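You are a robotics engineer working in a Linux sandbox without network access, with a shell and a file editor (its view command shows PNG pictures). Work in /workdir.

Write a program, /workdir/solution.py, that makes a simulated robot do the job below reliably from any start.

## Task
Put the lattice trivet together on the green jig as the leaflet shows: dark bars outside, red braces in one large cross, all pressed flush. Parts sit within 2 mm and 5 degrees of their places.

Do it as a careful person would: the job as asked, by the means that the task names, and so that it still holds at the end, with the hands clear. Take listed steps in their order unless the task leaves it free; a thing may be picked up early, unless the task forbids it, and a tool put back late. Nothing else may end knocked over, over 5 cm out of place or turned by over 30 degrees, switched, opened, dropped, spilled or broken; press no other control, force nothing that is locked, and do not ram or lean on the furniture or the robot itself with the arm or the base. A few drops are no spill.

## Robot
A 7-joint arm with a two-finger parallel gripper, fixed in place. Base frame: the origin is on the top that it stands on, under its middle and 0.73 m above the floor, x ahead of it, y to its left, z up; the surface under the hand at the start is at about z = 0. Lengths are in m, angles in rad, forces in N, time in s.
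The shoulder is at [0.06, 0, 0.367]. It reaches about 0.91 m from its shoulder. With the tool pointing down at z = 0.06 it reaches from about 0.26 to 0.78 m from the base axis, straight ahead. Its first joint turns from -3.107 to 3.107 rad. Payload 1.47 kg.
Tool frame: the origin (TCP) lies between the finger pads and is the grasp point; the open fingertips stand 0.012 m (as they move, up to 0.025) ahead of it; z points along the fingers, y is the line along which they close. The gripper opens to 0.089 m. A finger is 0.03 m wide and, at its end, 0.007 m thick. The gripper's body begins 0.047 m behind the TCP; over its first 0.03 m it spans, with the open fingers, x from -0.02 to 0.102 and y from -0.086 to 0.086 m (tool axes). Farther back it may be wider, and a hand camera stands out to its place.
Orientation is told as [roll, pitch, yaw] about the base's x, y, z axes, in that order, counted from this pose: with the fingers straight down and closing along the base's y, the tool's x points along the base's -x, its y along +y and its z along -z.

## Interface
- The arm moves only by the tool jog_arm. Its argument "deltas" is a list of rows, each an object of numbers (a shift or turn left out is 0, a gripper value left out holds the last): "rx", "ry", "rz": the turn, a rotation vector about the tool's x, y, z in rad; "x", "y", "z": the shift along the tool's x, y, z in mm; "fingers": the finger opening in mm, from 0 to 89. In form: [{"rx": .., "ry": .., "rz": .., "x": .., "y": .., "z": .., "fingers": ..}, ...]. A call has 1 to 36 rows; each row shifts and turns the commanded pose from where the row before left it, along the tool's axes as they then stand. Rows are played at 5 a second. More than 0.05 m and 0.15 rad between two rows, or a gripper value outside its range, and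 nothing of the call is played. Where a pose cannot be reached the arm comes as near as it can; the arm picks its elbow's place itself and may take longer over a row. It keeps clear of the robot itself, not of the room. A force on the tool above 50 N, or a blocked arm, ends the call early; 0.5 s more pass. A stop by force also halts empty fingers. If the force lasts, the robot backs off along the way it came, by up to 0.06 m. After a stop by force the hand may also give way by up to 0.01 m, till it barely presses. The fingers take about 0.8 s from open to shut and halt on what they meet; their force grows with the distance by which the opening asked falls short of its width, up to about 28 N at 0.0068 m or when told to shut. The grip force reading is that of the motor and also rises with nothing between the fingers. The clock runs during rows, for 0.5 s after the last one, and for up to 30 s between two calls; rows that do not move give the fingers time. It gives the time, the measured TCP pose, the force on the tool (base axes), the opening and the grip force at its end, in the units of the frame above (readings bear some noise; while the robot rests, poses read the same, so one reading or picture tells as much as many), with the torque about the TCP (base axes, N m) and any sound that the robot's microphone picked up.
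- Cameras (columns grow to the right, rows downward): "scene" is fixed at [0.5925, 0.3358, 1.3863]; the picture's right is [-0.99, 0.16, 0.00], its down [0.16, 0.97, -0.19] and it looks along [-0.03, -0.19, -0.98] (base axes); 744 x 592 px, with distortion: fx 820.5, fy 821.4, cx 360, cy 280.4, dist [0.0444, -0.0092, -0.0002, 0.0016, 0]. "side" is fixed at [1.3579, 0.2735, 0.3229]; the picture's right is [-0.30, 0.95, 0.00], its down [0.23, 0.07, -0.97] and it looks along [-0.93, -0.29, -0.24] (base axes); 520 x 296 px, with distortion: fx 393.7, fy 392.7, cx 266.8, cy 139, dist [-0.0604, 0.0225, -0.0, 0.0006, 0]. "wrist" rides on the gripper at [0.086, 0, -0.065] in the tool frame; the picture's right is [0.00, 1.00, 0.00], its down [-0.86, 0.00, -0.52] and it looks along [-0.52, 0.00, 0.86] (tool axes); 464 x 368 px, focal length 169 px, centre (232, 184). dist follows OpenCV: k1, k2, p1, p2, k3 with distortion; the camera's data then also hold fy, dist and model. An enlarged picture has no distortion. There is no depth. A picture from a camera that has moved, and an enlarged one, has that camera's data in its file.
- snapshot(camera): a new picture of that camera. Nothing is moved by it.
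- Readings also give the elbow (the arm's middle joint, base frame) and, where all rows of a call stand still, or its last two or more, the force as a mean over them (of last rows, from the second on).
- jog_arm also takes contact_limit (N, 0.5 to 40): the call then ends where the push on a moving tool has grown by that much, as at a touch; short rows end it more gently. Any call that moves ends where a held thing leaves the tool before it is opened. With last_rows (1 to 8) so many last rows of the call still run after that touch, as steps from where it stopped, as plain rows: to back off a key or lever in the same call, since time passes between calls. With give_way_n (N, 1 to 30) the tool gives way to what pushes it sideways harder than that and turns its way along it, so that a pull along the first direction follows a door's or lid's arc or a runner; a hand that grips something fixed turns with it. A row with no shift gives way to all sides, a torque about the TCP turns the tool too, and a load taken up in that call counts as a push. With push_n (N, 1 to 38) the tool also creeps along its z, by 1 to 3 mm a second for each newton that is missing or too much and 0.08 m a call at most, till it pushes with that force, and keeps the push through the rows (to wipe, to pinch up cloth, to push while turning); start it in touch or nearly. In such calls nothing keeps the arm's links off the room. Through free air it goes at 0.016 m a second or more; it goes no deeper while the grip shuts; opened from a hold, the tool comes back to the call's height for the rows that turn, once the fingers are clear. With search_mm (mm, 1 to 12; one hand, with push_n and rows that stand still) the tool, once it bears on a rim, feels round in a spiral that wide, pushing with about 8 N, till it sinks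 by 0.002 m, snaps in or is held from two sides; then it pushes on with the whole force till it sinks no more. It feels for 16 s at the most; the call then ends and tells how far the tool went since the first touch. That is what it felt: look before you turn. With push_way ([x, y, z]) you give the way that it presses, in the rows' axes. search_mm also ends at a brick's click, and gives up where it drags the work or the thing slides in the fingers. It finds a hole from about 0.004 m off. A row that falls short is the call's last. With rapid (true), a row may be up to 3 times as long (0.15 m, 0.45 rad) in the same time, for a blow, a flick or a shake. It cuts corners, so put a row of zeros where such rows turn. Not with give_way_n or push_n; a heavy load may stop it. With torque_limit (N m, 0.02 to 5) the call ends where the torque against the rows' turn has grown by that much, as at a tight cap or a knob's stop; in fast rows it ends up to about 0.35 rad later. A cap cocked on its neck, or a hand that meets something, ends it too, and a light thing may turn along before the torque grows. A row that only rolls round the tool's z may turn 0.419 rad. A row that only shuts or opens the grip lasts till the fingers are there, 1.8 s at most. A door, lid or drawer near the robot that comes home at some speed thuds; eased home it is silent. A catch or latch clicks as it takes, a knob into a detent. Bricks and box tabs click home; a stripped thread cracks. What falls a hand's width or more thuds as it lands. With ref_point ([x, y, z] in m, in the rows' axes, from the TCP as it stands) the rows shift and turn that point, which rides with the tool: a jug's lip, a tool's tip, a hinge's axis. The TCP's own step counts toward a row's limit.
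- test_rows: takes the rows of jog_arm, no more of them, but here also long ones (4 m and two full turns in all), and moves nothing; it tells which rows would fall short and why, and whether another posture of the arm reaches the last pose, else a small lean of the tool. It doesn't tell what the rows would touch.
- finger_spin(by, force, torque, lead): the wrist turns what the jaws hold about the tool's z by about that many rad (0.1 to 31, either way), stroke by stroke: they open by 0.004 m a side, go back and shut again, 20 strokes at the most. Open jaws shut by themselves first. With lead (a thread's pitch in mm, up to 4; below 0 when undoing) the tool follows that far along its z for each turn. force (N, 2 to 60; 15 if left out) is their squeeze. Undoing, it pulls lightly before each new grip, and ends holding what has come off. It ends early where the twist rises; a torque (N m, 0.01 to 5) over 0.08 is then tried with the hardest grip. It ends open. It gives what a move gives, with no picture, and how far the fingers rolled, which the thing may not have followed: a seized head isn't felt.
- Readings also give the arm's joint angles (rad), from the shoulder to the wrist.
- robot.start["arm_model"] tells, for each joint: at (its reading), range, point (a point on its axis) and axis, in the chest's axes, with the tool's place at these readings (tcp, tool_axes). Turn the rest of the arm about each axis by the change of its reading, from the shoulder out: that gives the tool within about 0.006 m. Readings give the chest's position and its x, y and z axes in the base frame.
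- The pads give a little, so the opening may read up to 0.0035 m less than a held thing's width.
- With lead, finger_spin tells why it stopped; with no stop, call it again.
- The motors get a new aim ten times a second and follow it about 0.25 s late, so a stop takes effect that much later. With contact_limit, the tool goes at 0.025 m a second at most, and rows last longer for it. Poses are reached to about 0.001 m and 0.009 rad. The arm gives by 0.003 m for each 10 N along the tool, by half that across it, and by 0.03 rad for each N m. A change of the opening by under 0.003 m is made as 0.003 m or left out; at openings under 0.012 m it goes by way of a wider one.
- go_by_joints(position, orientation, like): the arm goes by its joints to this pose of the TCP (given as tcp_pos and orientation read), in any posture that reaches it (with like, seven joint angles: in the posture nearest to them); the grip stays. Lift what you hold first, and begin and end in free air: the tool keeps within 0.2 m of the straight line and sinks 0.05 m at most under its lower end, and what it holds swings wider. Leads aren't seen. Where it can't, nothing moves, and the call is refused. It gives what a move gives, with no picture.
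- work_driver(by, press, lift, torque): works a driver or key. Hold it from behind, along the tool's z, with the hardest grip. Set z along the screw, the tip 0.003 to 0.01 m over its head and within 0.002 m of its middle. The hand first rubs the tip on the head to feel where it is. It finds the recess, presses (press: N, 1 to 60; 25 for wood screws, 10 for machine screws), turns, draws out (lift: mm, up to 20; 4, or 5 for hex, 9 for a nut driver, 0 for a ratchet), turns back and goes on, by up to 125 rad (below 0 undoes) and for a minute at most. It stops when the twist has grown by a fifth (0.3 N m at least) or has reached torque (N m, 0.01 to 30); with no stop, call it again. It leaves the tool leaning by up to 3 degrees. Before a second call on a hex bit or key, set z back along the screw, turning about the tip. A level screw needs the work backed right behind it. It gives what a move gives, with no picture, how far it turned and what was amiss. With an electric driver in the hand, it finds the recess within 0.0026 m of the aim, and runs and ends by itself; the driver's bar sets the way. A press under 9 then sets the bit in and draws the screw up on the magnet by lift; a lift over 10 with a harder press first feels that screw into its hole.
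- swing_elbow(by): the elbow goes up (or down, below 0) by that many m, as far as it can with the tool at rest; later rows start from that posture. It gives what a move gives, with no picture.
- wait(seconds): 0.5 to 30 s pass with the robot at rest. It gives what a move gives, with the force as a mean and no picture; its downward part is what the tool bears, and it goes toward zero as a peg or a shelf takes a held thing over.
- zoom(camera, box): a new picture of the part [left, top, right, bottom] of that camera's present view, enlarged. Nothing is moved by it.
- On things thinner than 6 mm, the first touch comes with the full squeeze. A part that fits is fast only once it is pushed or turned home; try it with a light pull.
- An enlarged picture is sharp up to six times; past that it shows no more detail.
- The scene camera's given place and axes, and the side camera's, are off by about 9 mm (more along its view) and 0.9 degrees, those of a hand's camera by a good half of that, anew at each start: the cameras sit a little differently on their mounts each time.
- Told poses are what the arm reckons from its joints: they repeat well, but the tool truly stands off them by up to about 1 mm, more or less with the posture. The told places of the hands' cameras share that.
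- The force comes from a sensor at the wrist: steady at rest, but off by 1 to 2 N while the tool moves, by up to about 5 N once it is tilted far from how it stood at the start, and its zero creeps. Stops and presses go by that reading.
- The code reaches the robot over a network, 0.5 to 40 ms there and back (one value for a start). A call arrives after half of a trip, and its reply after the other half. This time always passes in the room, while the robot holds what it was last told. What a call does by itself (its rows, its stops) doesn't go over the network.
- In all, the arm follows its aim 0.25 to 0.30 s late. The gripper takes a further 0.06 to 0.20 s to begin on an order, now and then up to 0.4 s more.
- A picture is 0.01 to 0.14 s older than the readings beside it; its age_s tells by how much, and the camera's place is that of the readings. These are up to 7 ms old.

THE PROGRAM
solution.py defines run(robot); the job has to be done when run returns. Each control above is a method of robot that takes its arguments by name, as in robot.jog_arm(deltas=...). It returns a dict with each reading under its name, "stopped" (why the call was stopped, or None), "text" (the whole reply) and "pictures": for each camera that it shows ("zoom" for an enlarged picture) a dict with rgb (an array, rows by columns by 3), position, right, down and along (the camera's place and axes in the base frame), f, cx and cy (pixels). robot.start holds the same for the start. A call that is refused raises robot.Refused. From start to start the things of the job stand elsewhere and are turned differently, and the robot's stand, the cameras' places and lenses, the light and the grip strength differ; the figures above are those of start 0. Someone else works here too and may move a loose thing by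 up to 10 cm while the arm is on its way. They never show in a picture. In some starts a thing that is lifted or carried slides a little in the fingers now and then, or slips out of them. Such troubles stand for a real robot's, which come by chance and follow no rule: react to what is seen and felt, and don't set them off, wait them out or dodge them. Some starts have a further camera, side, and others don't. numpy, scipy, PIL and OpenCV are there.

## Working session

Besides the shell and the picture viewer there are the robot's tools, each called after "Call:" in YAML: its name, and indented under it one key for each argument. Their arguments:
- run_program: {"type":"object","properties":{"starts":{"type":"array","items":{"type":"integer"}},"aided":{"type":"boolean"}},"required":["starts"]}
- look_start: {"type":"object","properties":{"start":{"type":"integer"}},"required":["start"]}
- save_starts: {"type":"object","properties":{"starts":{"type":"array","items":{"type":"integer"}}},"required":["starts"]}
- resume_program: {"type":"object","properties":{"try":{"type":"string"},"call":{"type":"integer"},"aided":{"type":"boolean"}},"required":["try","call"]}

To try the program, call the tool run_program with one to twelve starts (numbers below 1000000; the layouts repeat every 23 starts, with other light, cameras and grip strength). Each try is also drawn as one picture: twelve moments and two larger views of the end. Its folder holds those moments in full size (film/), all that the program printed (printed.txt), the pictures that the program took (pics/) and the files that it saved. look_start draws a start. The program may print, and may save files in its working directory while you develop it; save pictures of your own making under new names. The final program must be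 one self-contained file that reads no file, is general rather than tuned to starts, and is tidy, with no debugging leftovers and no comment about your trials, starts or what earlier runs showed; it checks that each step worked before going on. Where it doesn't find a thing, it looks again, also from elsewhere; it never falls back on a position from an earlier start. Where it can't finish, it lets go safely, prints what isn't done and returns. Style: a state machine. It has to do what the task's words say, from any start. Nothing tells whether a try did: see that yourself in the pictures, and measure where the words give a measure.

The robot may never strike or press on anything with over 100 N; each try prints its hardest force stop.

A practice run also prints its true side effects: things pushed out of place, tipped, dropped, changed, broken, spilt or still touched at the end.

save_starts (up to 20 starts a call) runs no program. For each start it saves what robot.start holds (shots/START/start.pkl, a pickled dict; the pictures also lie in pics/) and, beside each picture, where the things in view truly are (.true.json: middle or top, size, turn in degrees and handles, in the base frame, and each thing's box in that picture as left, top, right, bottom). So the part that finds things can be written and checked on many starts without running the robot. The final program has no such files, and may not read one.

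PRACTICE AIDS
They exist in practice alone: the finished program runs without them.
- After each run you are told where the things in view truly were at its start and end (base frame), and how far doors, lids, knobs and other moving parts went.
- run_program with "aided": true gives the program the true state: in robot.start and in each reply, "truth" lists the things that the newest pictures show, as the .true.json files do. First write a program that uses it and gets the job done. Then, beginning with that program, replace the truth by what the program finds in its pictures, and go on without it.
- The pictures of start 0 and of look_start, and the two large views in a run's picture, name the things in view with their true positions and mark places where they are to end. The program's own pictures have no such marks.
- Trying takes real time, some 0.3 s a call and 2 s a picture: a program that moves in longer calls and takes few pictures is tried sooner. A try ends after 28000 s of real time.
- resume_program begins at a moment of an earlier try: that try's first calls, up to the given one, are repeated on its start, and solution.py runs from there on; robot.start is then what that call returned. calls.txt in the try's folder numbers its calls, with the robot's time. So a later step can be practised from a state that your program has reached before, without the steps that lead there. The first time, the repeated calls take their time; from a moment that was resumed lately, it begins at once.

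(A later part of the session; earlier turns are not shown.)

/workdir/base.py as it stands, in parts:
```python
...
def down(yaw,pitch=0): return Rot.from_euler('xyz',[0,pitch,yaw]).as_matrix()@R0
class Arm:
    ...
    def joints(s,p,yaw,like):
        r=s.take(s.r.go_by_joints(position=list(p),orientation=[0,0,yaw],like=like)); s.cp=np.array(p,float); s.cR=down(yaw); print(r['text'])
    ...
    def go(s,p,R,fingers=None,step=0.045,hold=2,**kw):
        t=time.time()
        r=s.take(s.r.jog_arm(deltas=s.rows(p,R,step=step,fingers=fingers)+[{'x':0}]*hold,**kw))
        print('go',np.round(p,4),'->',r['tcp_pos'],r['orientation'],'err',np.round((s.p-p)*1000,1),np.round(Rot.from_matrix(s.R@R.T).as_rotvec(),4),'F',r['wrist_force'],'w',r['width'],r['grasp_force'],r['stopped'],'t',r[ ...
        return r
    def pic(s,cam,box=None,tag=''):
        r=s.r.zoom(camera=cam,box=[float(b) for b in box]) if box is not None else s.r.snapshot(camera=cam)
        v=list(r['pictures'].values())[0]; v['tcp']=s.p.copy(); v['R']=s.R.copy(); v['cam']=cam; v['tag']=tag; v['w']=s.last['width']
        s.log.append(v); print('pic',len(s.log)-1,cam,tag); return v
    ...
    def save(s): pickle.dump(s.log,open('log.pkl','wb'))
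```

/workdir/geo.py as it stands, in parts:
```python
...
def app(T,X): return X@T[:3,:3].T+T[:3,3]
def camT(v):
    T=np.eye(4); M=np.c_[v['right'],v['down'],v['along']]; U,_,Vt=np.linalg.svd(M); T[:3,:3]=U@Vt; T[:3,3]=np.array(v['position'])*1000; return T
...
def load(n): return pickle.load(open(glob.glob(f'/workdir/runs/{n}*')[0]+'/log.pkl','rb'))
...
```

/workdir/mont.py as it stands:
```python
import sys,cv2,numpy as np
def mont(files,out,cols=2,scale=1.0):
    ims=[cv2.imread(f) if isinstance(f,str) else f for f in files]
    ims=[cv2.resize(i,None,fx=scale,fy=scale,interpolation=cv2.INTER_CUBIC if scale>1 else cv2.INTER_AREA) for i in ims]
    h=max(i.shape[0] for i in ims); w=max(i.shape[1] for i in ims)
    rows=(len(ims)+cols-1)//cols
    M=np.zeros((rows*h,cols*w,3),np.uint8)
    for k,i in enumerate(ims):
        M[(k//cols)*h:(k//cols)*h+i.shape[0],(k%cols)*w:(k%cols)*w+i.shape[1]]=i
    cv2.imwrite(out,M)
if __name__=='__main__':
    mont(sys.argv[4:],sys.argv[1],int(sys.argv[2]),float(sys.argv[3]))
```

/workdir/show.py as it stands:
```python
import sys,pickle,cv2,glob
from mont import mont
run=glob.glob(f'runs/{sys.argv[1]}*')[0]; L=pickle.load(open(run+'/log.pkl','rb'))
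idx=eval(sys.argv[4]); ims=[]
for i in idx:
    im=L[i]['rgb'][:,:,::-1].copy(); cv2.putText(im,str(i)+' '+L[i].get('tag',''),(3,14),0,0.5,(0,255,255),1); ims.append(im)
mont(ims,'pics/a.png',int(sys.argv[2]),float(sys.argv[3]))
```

View /workdir/pics/a.png

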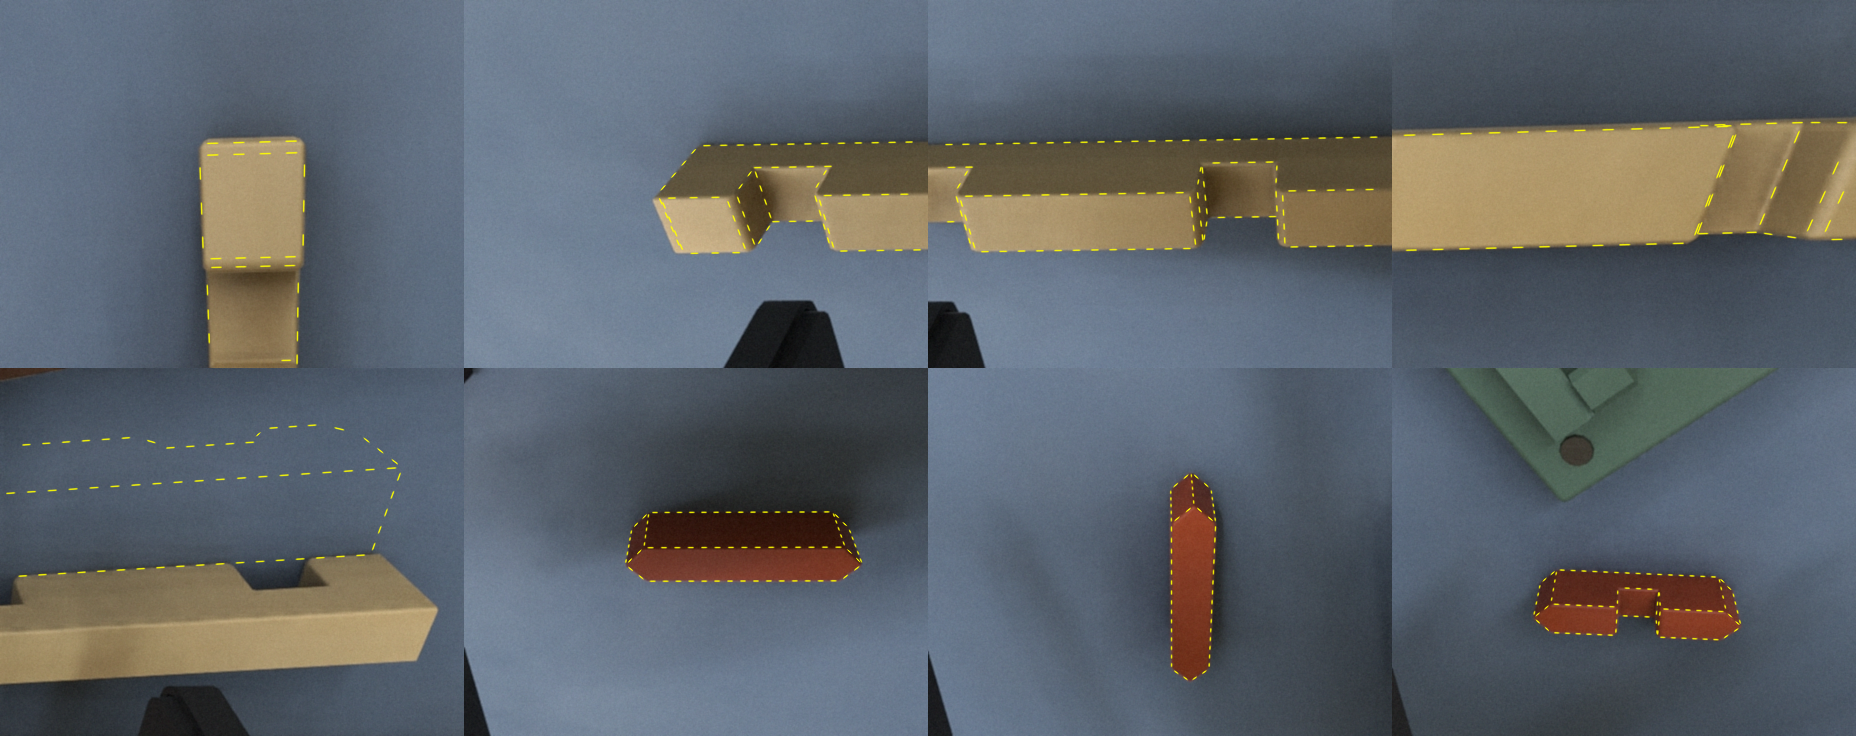

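```bash
cd /workdir; cat > t.py <<'E'
from geo import *
from mont import mont
ims=[];ch=[]
for s in range(12):
    d=pickle.load(open(f'shots/{s}/start.pkl','rb')); v=d['pictures']['scene']; T=camT(v)
    xs,ys=np.meshgrid(np.arange(-200,900,2.4),np.arange(550,-750,-2.4)); X=np.c_[xs.ravel(),ys.ravel(),np.full(xs.size,10.)]
    Xc=app(np.linalg.inv(T),X); uv=cv2.projectPoints(Xc,np.zeros(3),np.zeros(3),np.array([[v['f'],0,v['cx']-.5],[0,v['fy'],v['cy']-.5],[0,0,1]]),v['dist'])[0].reshape(*xs.shape,2).astype(np.float32)
    im=cv2.remap(v['rgb'][:,:,::-1],uv[...,0],uv[...,1],1)
    for r in (200,260,720): cv2.circle(im,(int(260/2.4),int(550/2.4)),int(r/2.4),(0,255,255),1)
    cv2.putText(im,str(s),(5,20),0,.7,(255,255,255),2); ims.append(im)
    for c in ('scene','wrist'):
        a=cv2.GaussianBlur(d['pictures'][c]['rgb'].astype(np.float32),(0,0),.7)+4; r=np.log(a[...,0]/a[...,1]); b=np.log(a[...,2]/a[...,1]); m=(b-r>.25)&(b>.08)
        print(s,c,np.median(a[m],0).round(),np.median(r[m]).round(2),np.median(b[m]).round(2),end=' | ')
    print()
mont(ims,'pics/a.png',4,1)
E
python3 t.py
```

```text
0 scene [ 90.  98. 116.] -0.09 0.17 | 0 wrist [104. 118. 137.] -0.13 0.15 | 
1 scene [ 98. 113. 128.] -0.14 0.13 | 1 wrist [ 95. 109. 123.] -0.14 0.12 | 
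2 scene [100. 114. 129.] -0.13 0.13 | 2 wrist [115. 131. 148.] -0.14 0.12 | 
3 scene [ 98. 116. 137.] -0.17 0.16 | 3 wrist [111. 132. 153.] -0.17 0.15 | 
4 scene [ 93. 106. 121.] -0.13 0.13 | 4 wrist [ 98. 112. 127.] -0.13 0.13 | 
5 scene [ 97. 110. 126.] -0.12 0.13 | 5 wrist [105. 121. 138.] -0.14 0.13 | 
6 scene [104. 119. 136.] -0.13 0.13 | 6 wrist [106. 121. 138.] -0.13 0.13 | 
7 scene [ 95. 108. 123.] -0.13 0.13 | 7 wrist [101. 115. 133.] -0.13 0.14 | 
8 scene [ 89. 101. 115.] -0.13 0.13 | 8 wrist [ 96. 108. 123.] -0.12 0.13 | 
9 scene [77. 86. 99.] -0.12 0.13 | 9 wrist [nan nan nan] nan nan | 
10 scene [ 97. 116. 130.] -0.18 0.11 | 10 wrist [ 97. 110. 126.] -0.12 0.13 | 
11 scene [ 86.  98. 111.] -0.13 0.12 | 11 wrist [nan nan nan] nan nan | 
numpy/_core/fromnumeric.py:3860: RuntimeWarning: Mean of empty slice.
  return _methods._mean(a, axis=axis, dtype=dtype,
numpy/_core/_methods.py:136: RuntimeWarning: invalid value encountered in divide
  ret = um.true_divide(
numpy/_core/_methods.py:144: RuntimeWarning: invalid value encountered in divide
  ret = ret.dtype.type(ret / rcount)
```

View /workdir/pics/a.png

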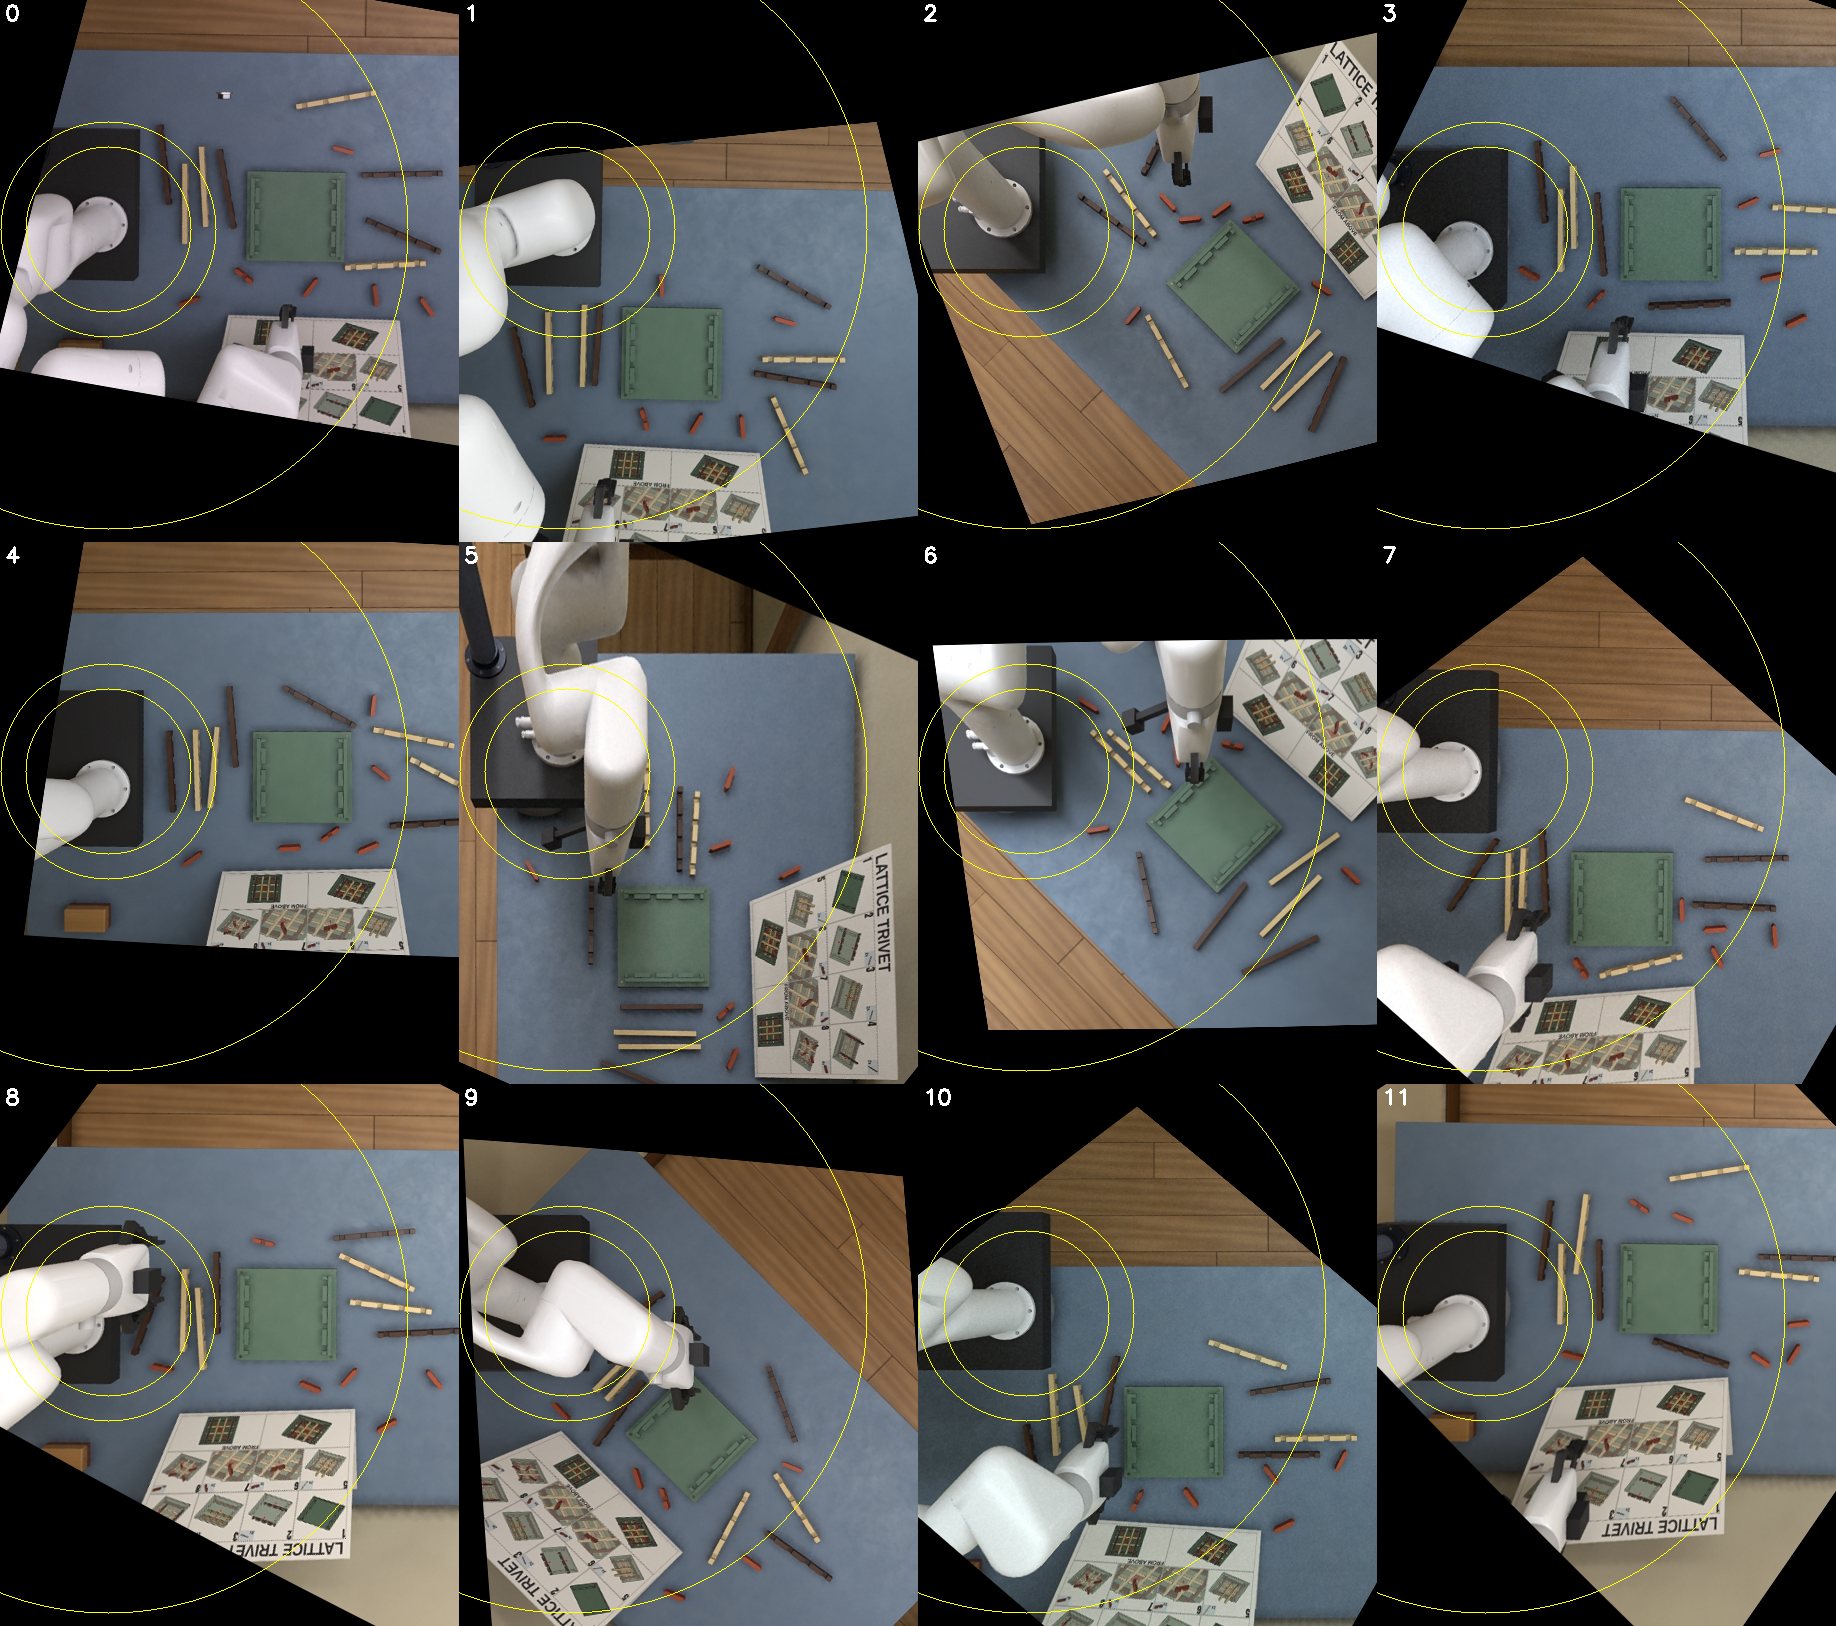

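```bash
cd /workdir; cat base.py > solution.py; cat >> solution.py <<'E'
def run(robot):
    a=Arm(robot)
    a.joints([0.5,0.01,0.25],np.pi,[0,0.1,0,2.1,0,0.9,0])
    def test(p,yaw,lean,az=0):
        p=np.array(p); R=Rot.from_rotvec(-lean*np.array([-np.sin(az),np.cos(az),0])).as_matrix()@down(yaw)
        cp,cR=a.cp.copy(),a.cR.copy()
        rows=a.rows(p+[0,0,0.06]-R[:,2]*0.0,R,step=9,astep=9)+a.rows(p,R,step=9,astep=9); a.cp,a.cR=cp,cR
        r=robot.test_rows(deltas=rows); print(p,round(yaw,2),lean,'->',r['text'].replace('\n',' | '),[k for k in r if k not in('text',)] if lean==0 and p[0]==0.26 else '')
    for x in (0.26,0.24,0.22,0.2):
        test([x,0,0.03],np.pi/2,0); test([x,0,0.03],np.pi,0)
    for x in (0.22,0.2,0.18,0.16):
        for l in (-0.2,-0.35,-0.5): test([x,0,0.03],np.pi/2,l)
    test([0.19,0.13,0.03],np.pi/2,0);test([0.19,0.2,0.03],np.pi/2,0);test([0.06,-0.22,0.03],np.pi,0);test([0.06,-0.19,0.03],np.pi,0)
    for x,l in ((0.77,0),(0.78,0),(0.79,0),(0.82,0.2),(0.85,0.35),(0.87,0.5),(0.89,0.65)): test([x,0,0.03],np.pi,l)
    for yaw in (np.pi,np.pi/2):
        a.go([0.62,0.04,0.12],down(yaw+0.3),fingers=22,hold=4); a.pic('side',[140,0,380,150],'hand');a.pic('side',[200,80,320,150],'hand')
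    a.go([0.45,0.0,0.12],down(np.pi+0.0),fingers=60,hold=4); a.pic('side',[230,70,400,170],'stand'); a.pic('side',[0,40,230,220],'leaf')
    a.go([0.35,0.05,0.2],down(np.pi+0.0),fingers=89,hold=4); a.pic('wrist',tag='stand')
    a.save()
E
```

```text
(no output)
```

Call:
run_program:
  starts: [0]

```text
start 0: the program ran to its end; ended at 17 s after 43 calls; force stops 0; side effects: none; picture: runs/008_start0/film.png
truly, at the start (base frame, m): 
truly, at the end (base frame, m): 
16 0.   0.03] 1.57 -0.35 -> would fall short: row 1, 2 (row 1: the arm would meet the robot's body; short by 0.046 m and 0.192 rad; no clear posture reaches the last pose from here) 
[0.16 0.   0.03] 1.57 -0.5 -> would fall short: row 1, 2 (row 1: the arm would meet the robot's body; short by 0.043 m and 0.192 rad; no clear posture reaches the last pose from here) 
[0.19 0.13 0.03] 1.57 0 -> would fall short: row 1, 2 (row 1: the arm would meet the robot's body; short by 0.017 m and 0.07 rad; no clear posture reaches the last pose from here; it does with the tool turned by [0.0, 0.524, 0.0] rad about the base axes) 
[0.19 0.2  0.03] 1.57 0 -> would fall short: row 1, 2 (row 1: the arm would meet the robot's body; short by 0.011 m and 0.035 rad; no clear posture reaches the last pose from here; it does with the tool turned by [0.0, 0.524, 0.0] rad about the base axes) 
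[ 0.06 -0.22  0.03] 3.14 0 -> every row is in reach 
[ 0.06 -0.19  0.03] 3.14 0 -> would fall short: row 1, 2 (row 1: the arm would meet the robot's body; short by 0.15 m and 0.0 rad; no clear posture reaches the last pose from here; it does with the tool turned by [0.524, 0.0, 0.0] rad about the base axes) 
[0.77 0.   0.03] 3.14 0 -> every row is in reach 
[0.78 0.   0.03] 3.14 0 -> every row is in reach 
[0.79 0.   0.03] 3.14 0 -> would fall short: row 1, 2 (row 1: the arm is stretched; short by 0.006 m and 0.0 rad; no clear posture reaches the last pose from here; it does with the tool turned by [0.367, -0.367, 0.0] rad about the base axes) 
[0.82 0.   0.03] 3.14 0.2 -> every row is in reach 
[0.85 0.   0.03] 3.14 0.35 -> every row is in reach 
[0.87 0.   0.03] 3.14 0.5 -> every row is in reach 
[0.89 0.   0.03] 3.14 0.65 -> every row is in reach 
go [0.62 0.04 0.12] -> [0.6197, 0.04, 0.1203] [0.001, 0.002, -2.843] err [-0.3  0.   0.3] [-0.0004 -0.0022 -0.0014] F [0.0, 0.2, -0.1] w 0.0216 0.0 None t 7.0
pic 0 side hand
pic 1 side hand
go [0.62 0.04 0.12] -> [0.6201, 0.0399, 0.1201] [-0.004, -0.002, 1.873] err [ 0.1 -0.1  0.1] [ 0.0031 -0.0032  0.0022] F [-0.2, 0.1, -0.2] w 0.0216 0.0 None t 10.8
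pic 2 side hand
pic 3 side hand
go [0.45 0.   0.12] -> [0.4501, -0.0, 0.1199] [0.0, 0.002, 3.142] err [ 0.1 -0.  -0.1] [ 0.     -0.002   0.0004] F [0.1, -0.1, -0.2] w 0.0596 0.0 None t 14.2
pic 4 side stand
pic 5 side leaf
go [0.35 0.05 0.2 ] -> [0.3499, 0.0496, 0.1996] [0.0, 0.002, 3.142] err [-0.1 -0.4 -0.4] [ 0.     -0.002   0.0004] F [0.2, -0.1, -0.1] w 0.0883 0.0 None t 16.5
pic 6 wrist stand
```

```bash
cd /workdir; R=$(ls -d runs/* | tail -1); grep -e '->' $R/printed.txt | cut -c1-330; python3 show.py 008 3 1.2 "[0,1,2,3,4,6]"
```

```text
[0.26 0.   0.03] 1.57 0 -> every row is in reach ['stopped', 'every row is in reach', 'pictures']
[0.26 0.   0.03] 3.14 0 -> every row is in reach ['stopped', 'every row is in reach', 'pictures']
[0.24 0.   0.03] 1.57 0 -> would fall short: row 1 (row 1: the arm would meet the robot's body; short by 0.011 m and 0.052 rad; another posture of the arm reaches the last pose) 
[0.24 0.   0.03] 3.14 0 -> would fall short: row 1 (row 1: the arm would meet the robot's body; short by 0.011 m and 0.0 rad; another posture of the arm reaches the last pose) 
[0.22 0.   0.03] 1.57 0 -> would fall short: row 1, 2 (row 1: the arm would meet the robot's body; short by 0.053 m and 0.244 rad; no clear posture reaches the last pose from here; it does with the tool turned by [-0.192, 0.192, 0.0] rad about the base axes) 
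[0.22 0.   0.03] 3.14 0 -> would fall short: row 1, 2 (row 1: joint 4 at its end (1 is at the shoulder); short by 0.055 m and 0.0 rad; another posture of the arm reaches the last pose) 
[0.2  0.   0.03] 1.57 0 -> would fall short: row 1, 2 (row 1: the arm would meet the robot's body; short by 0.075 m and 0.332 rad; no clear posture reaches the last pose from here; it does with the tool turned by [-0.367, 0.367, 0.0] rad about the base axes) 
[0.2  0.   0.03] 3.14 0 -> would fall short: row 1, 2 (row 1: the arm would meet the robot's body; short by 0.065 m and 0.0 rad; another posture of the arm reaches the last pose) 
[0.22 0.   0.03] 1.57 -0.2 -> every row is in reach 
[0.22 0.   0.03] 1.57 -0.35 -> every row is in reach 
[0.22 0.   0.03] 1.57 -0.5 -> every row is in reach 
[0.2  0.   0.03] 1.57 -0.2 -> would fall short: row 1, 2 (row 1: the arm would meet the robot's body; short by 0.009 m and 0.035 rad; no clear posture reaches the last pose from here; it does with the tool turned by [-0.175, 0.192, 0.035] rad about the base axes) 
[0.2  0.   0.03] 1.57 -0.35 -> would fall short: row 2 (row 2: the arm would meet the robot's body; short by 0.039 m and 0.0 rad; no clear posture reaches the last pose from here; it does with the tool turned by [-0.175, 0.192, 0.07] rad about the base axes) 
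[0.2  0.   0.03] 1.57 -0.5 -> every row is in reach 
[0.18 0.   0.03] 1.57 -0.2 -> would fall short: row 1, 2 (row 1: the arm would meet the robot's body; short by 0.049 m and 0.209 rad; no clear posture reaches the last pose from here) 
[0.18 0.   0.03] 1.57 -0.35 -> would fall short: row 1, 2 (row 1: the arm would meet the robot's body; short by 0.022 m and 0.105 rad; no clear posture reaches the last pose from here; it does with the tool turned by [0.0, 0.524, 0.0] rad about the base axes) 
[0.18 0.   0.03] 1.57 -0.5 -> would fall short: row 1, 2 (row 1: the arm would meet the robot's body; short by 0.02 m and 0.087 rad; no clear posture reaches the last pose from here; it does with the tool turned by [0.0, 0.524, 0.0] rad about the base axes) 
[0.16 0.   0.03] 1.57 -0.2 -> would fall short: row 1, 2 (row 1: the arm would meet the robot's body; short by 0.057 m and 0.227 rad; no clear posture reaches the last pose from here) 
[0.16 0.   0.03] 1.57 -0.35 -> would fall short: row 1, 2 (row 1: the arm would meet the robot's body; short by 0.046 m and 0.192 rad; no clear posture reaches the last pose from here) 
[0.16 0.   0.03] 1.57 -0.5 -> would fall short: row 1, 2 (row 1: the arm would meet the robot's body; short by 0.043 m and 0.192 rad; no clear posture reaches the last pose from here) 
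[0.19 0.13 0.03] 1.57 0 -> would fall short: row 1, 2 (row 1: the arm would meet the robot's body; short by 0.017 m and 0.07 rad; no clear posture reaches the last pose from here; it does with the tool turned by [0.0, 0.524, 0.0] rad about the base axes) 
[0.19 0.2  0.03] 1.57 0 -> would fall short: row 1, 2 (row 1: the arm would meet the robot's body; short by 0.011 m and 0.035 rad; no clear posture reaches the last pose from here; it does with the tool turned by [0.0, 0.524, 0.0] rad about the base axes) 
[ 0.06 -0.22  0.03] 3.14 0 -> every row is in reach 
[ 0.06 -0.19  0.03] 3.14 0 -> would fall short: row 1, 2 (row 1: the arm would meet the robot's body; short by 0.15 m and 0.0 rad; no clear posture reaches the last pose from here; it does with the tool turned by [0.524, 0.0, 0.0] rad about the base axes) 
[0.77 0.   0.03] 3.14 0 -> every row is in reach 
[0.78 0.   0.03] 3.14 0 -> every row is in reach 
[0.79 0.   0.03] 3.14 0 -> would fall short: row 1, 2 (row 1: the arm is stretched; short by 0.006 m and 0.0 rad; no clear posture reaches the last pose from here; it does with the tool turned by [0.367, -0.367, 0.0] rad about the base axes) 
[0.82 0.   0.03] 3.14 0.2 -> every row is in reach 
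[0.85 0.   0.03] 3.14 0.35 -> every row is in reach 
[0.87 0.   0.03] 3.14 0.5 -> every row is in reach 
[0.89 0.   0.03] 3.14 0.65 -> every row is in reach 
go [0.62 0.04 0.12] -> [0.6197, 0.04, 0.1203] [0.001, 0.002, -2.843] err [-0.3  0.   0.3] [-0.0004 -0.0022 -0.0014] F [0.0, 0.2, -0.1] w 0.0216 0.0 None t 7.0
go [0.62 0.04 0.12] -> [0.6201, 0.0399, 0.1201] [-0.004, -0.002, 1.873] err [ 0.1 -0.1  0.1] [ 0.0031 -0.0032  0.0022] F [-0.2, 0.1, -0.2] w 0.0216 0.0 None t 10.8
go [0.45 0.   0.12] -> [0.4501, -0.0, 0.1199] [0.0, 0.002, 3.142] err [ 0.1 -0.  -0.1] [ 0.     -0.002   0.0004] F [0.1, -0.1, -0.2] w 0.0596 0.0 None t 14.2
go [0.35 0.05 0.2 ] -> [0.3499, 0.0496, 0.1996] [0.0, 0.002, 3.142] err [-0.1 -0.4 -0.4] [ 0.     -0.002   0.0004] F [0.2, -0.1, -0.1] w 0.0883 0.0 None t 16.5
```

View /workdir/pics/a.png

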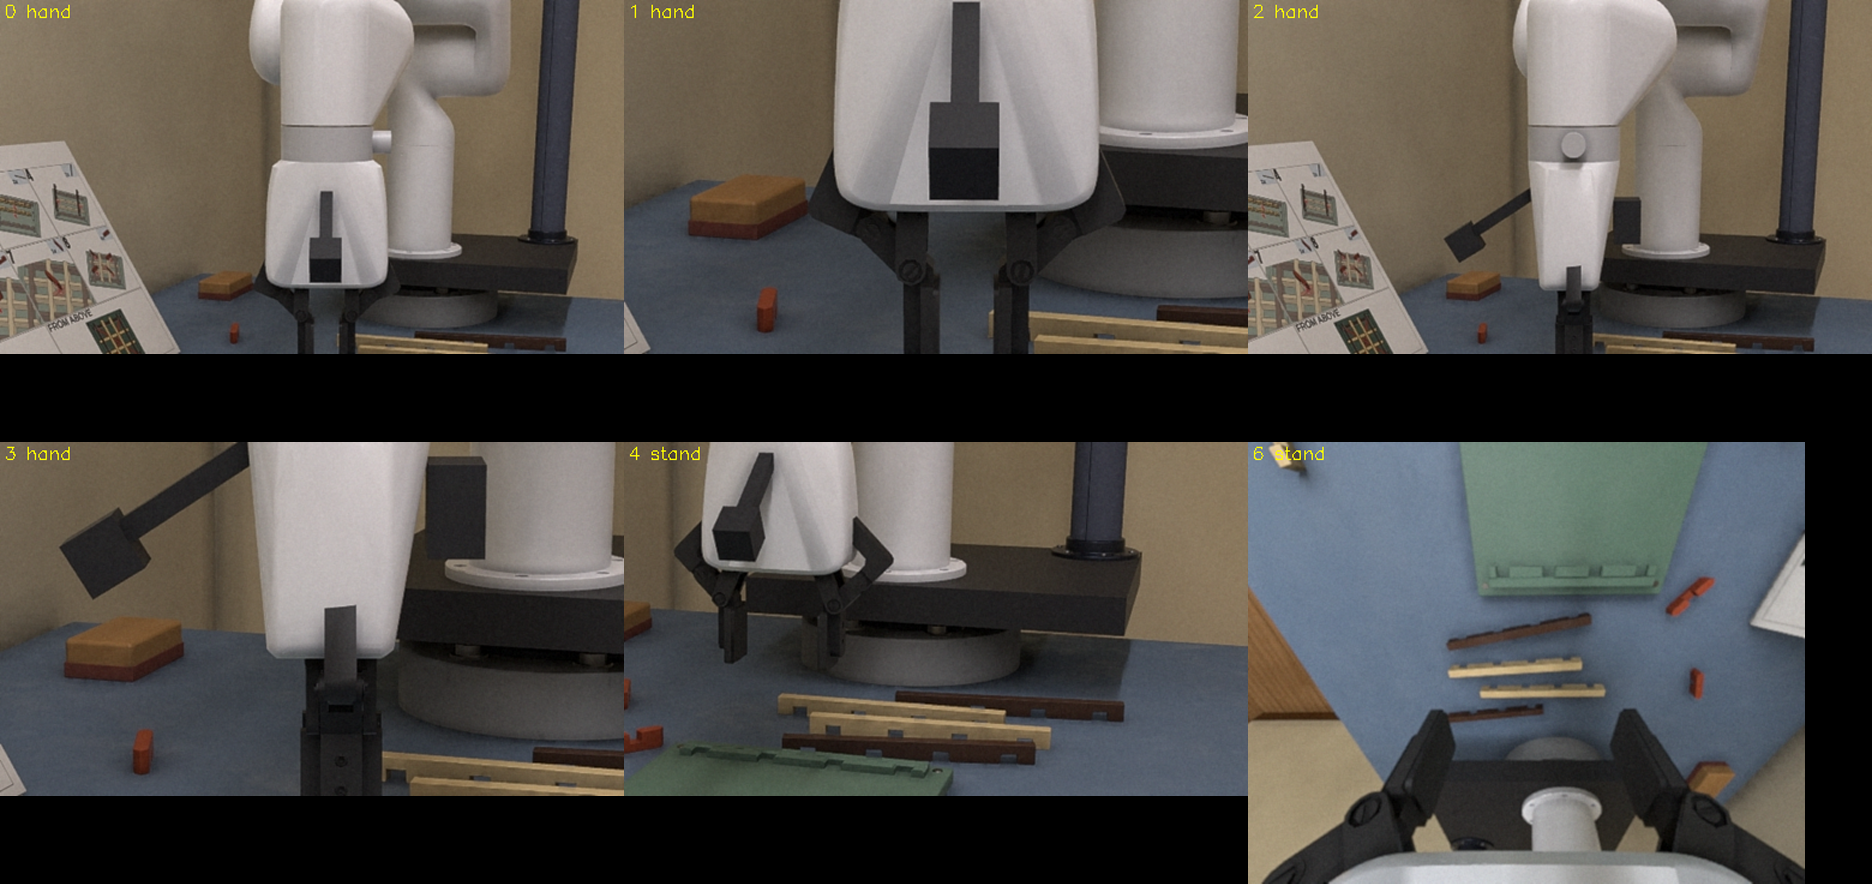

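```bash
cd /workdir; python3 mont.py pics/a.png 4 0.9 shots/{9,11,8,5}/pics/000_wrist.png; cat > t.py <<'E'
from geo import *
d=pickle.load(open('shots/0/start.pkl','rb'))['pictures']; v=d['side']; T=camT(v)
K=np.array([[v['f'],0,v['cx']-.5],[0,v['fy'],v['cy']-.5],[0,0,1]])
P=np.array([[32.5,69],[108,204],[204,147],[152,56]],float); n=cv2.undistortPoints(P[:,None],K,v['dist'])[:,0]; D=np.c_[n,np.ones(4)]@T[:3,:3].T
def res(x):
    a=np.array([np.cos(x[2]),np.sin(x[2]),0]); b=np.array([np.sin(x[2])*np.cos(x[3]),-np.cos(x[2])*np.cos(x[3]),np.sin(x[3])]); o=np.array([x[0],x[1],x[6]])
    X=np.array([o+a*x[4]/2+b*x[5],o+a*x[4]/2,o-a*x[4]/2,o-a*x[4]/2+b*x[5]])-T[:3,3]
    return np.r_[np.cross(X,D/np.linalg.norm(D,axis=1)[:,None]).ravel(),(x[4]-415)*1]
s=least_squares(res,[550,-230,0,.9,420,297,0]); print(s.x.round(2),s.fun.round(1))
E
python3 t.py
```

```text
[ 5.9542e+02 -2.1125e+02  3.0000e-02  1.0500e+00  4.1488e+02  2.8767e+02
  3.0730e+01] [ 2.8 -2.3 -2.8 -0.3 -1.1  2.3  0.2  0.7 -2.  -2.1  3.   2.3 -0.1]
```

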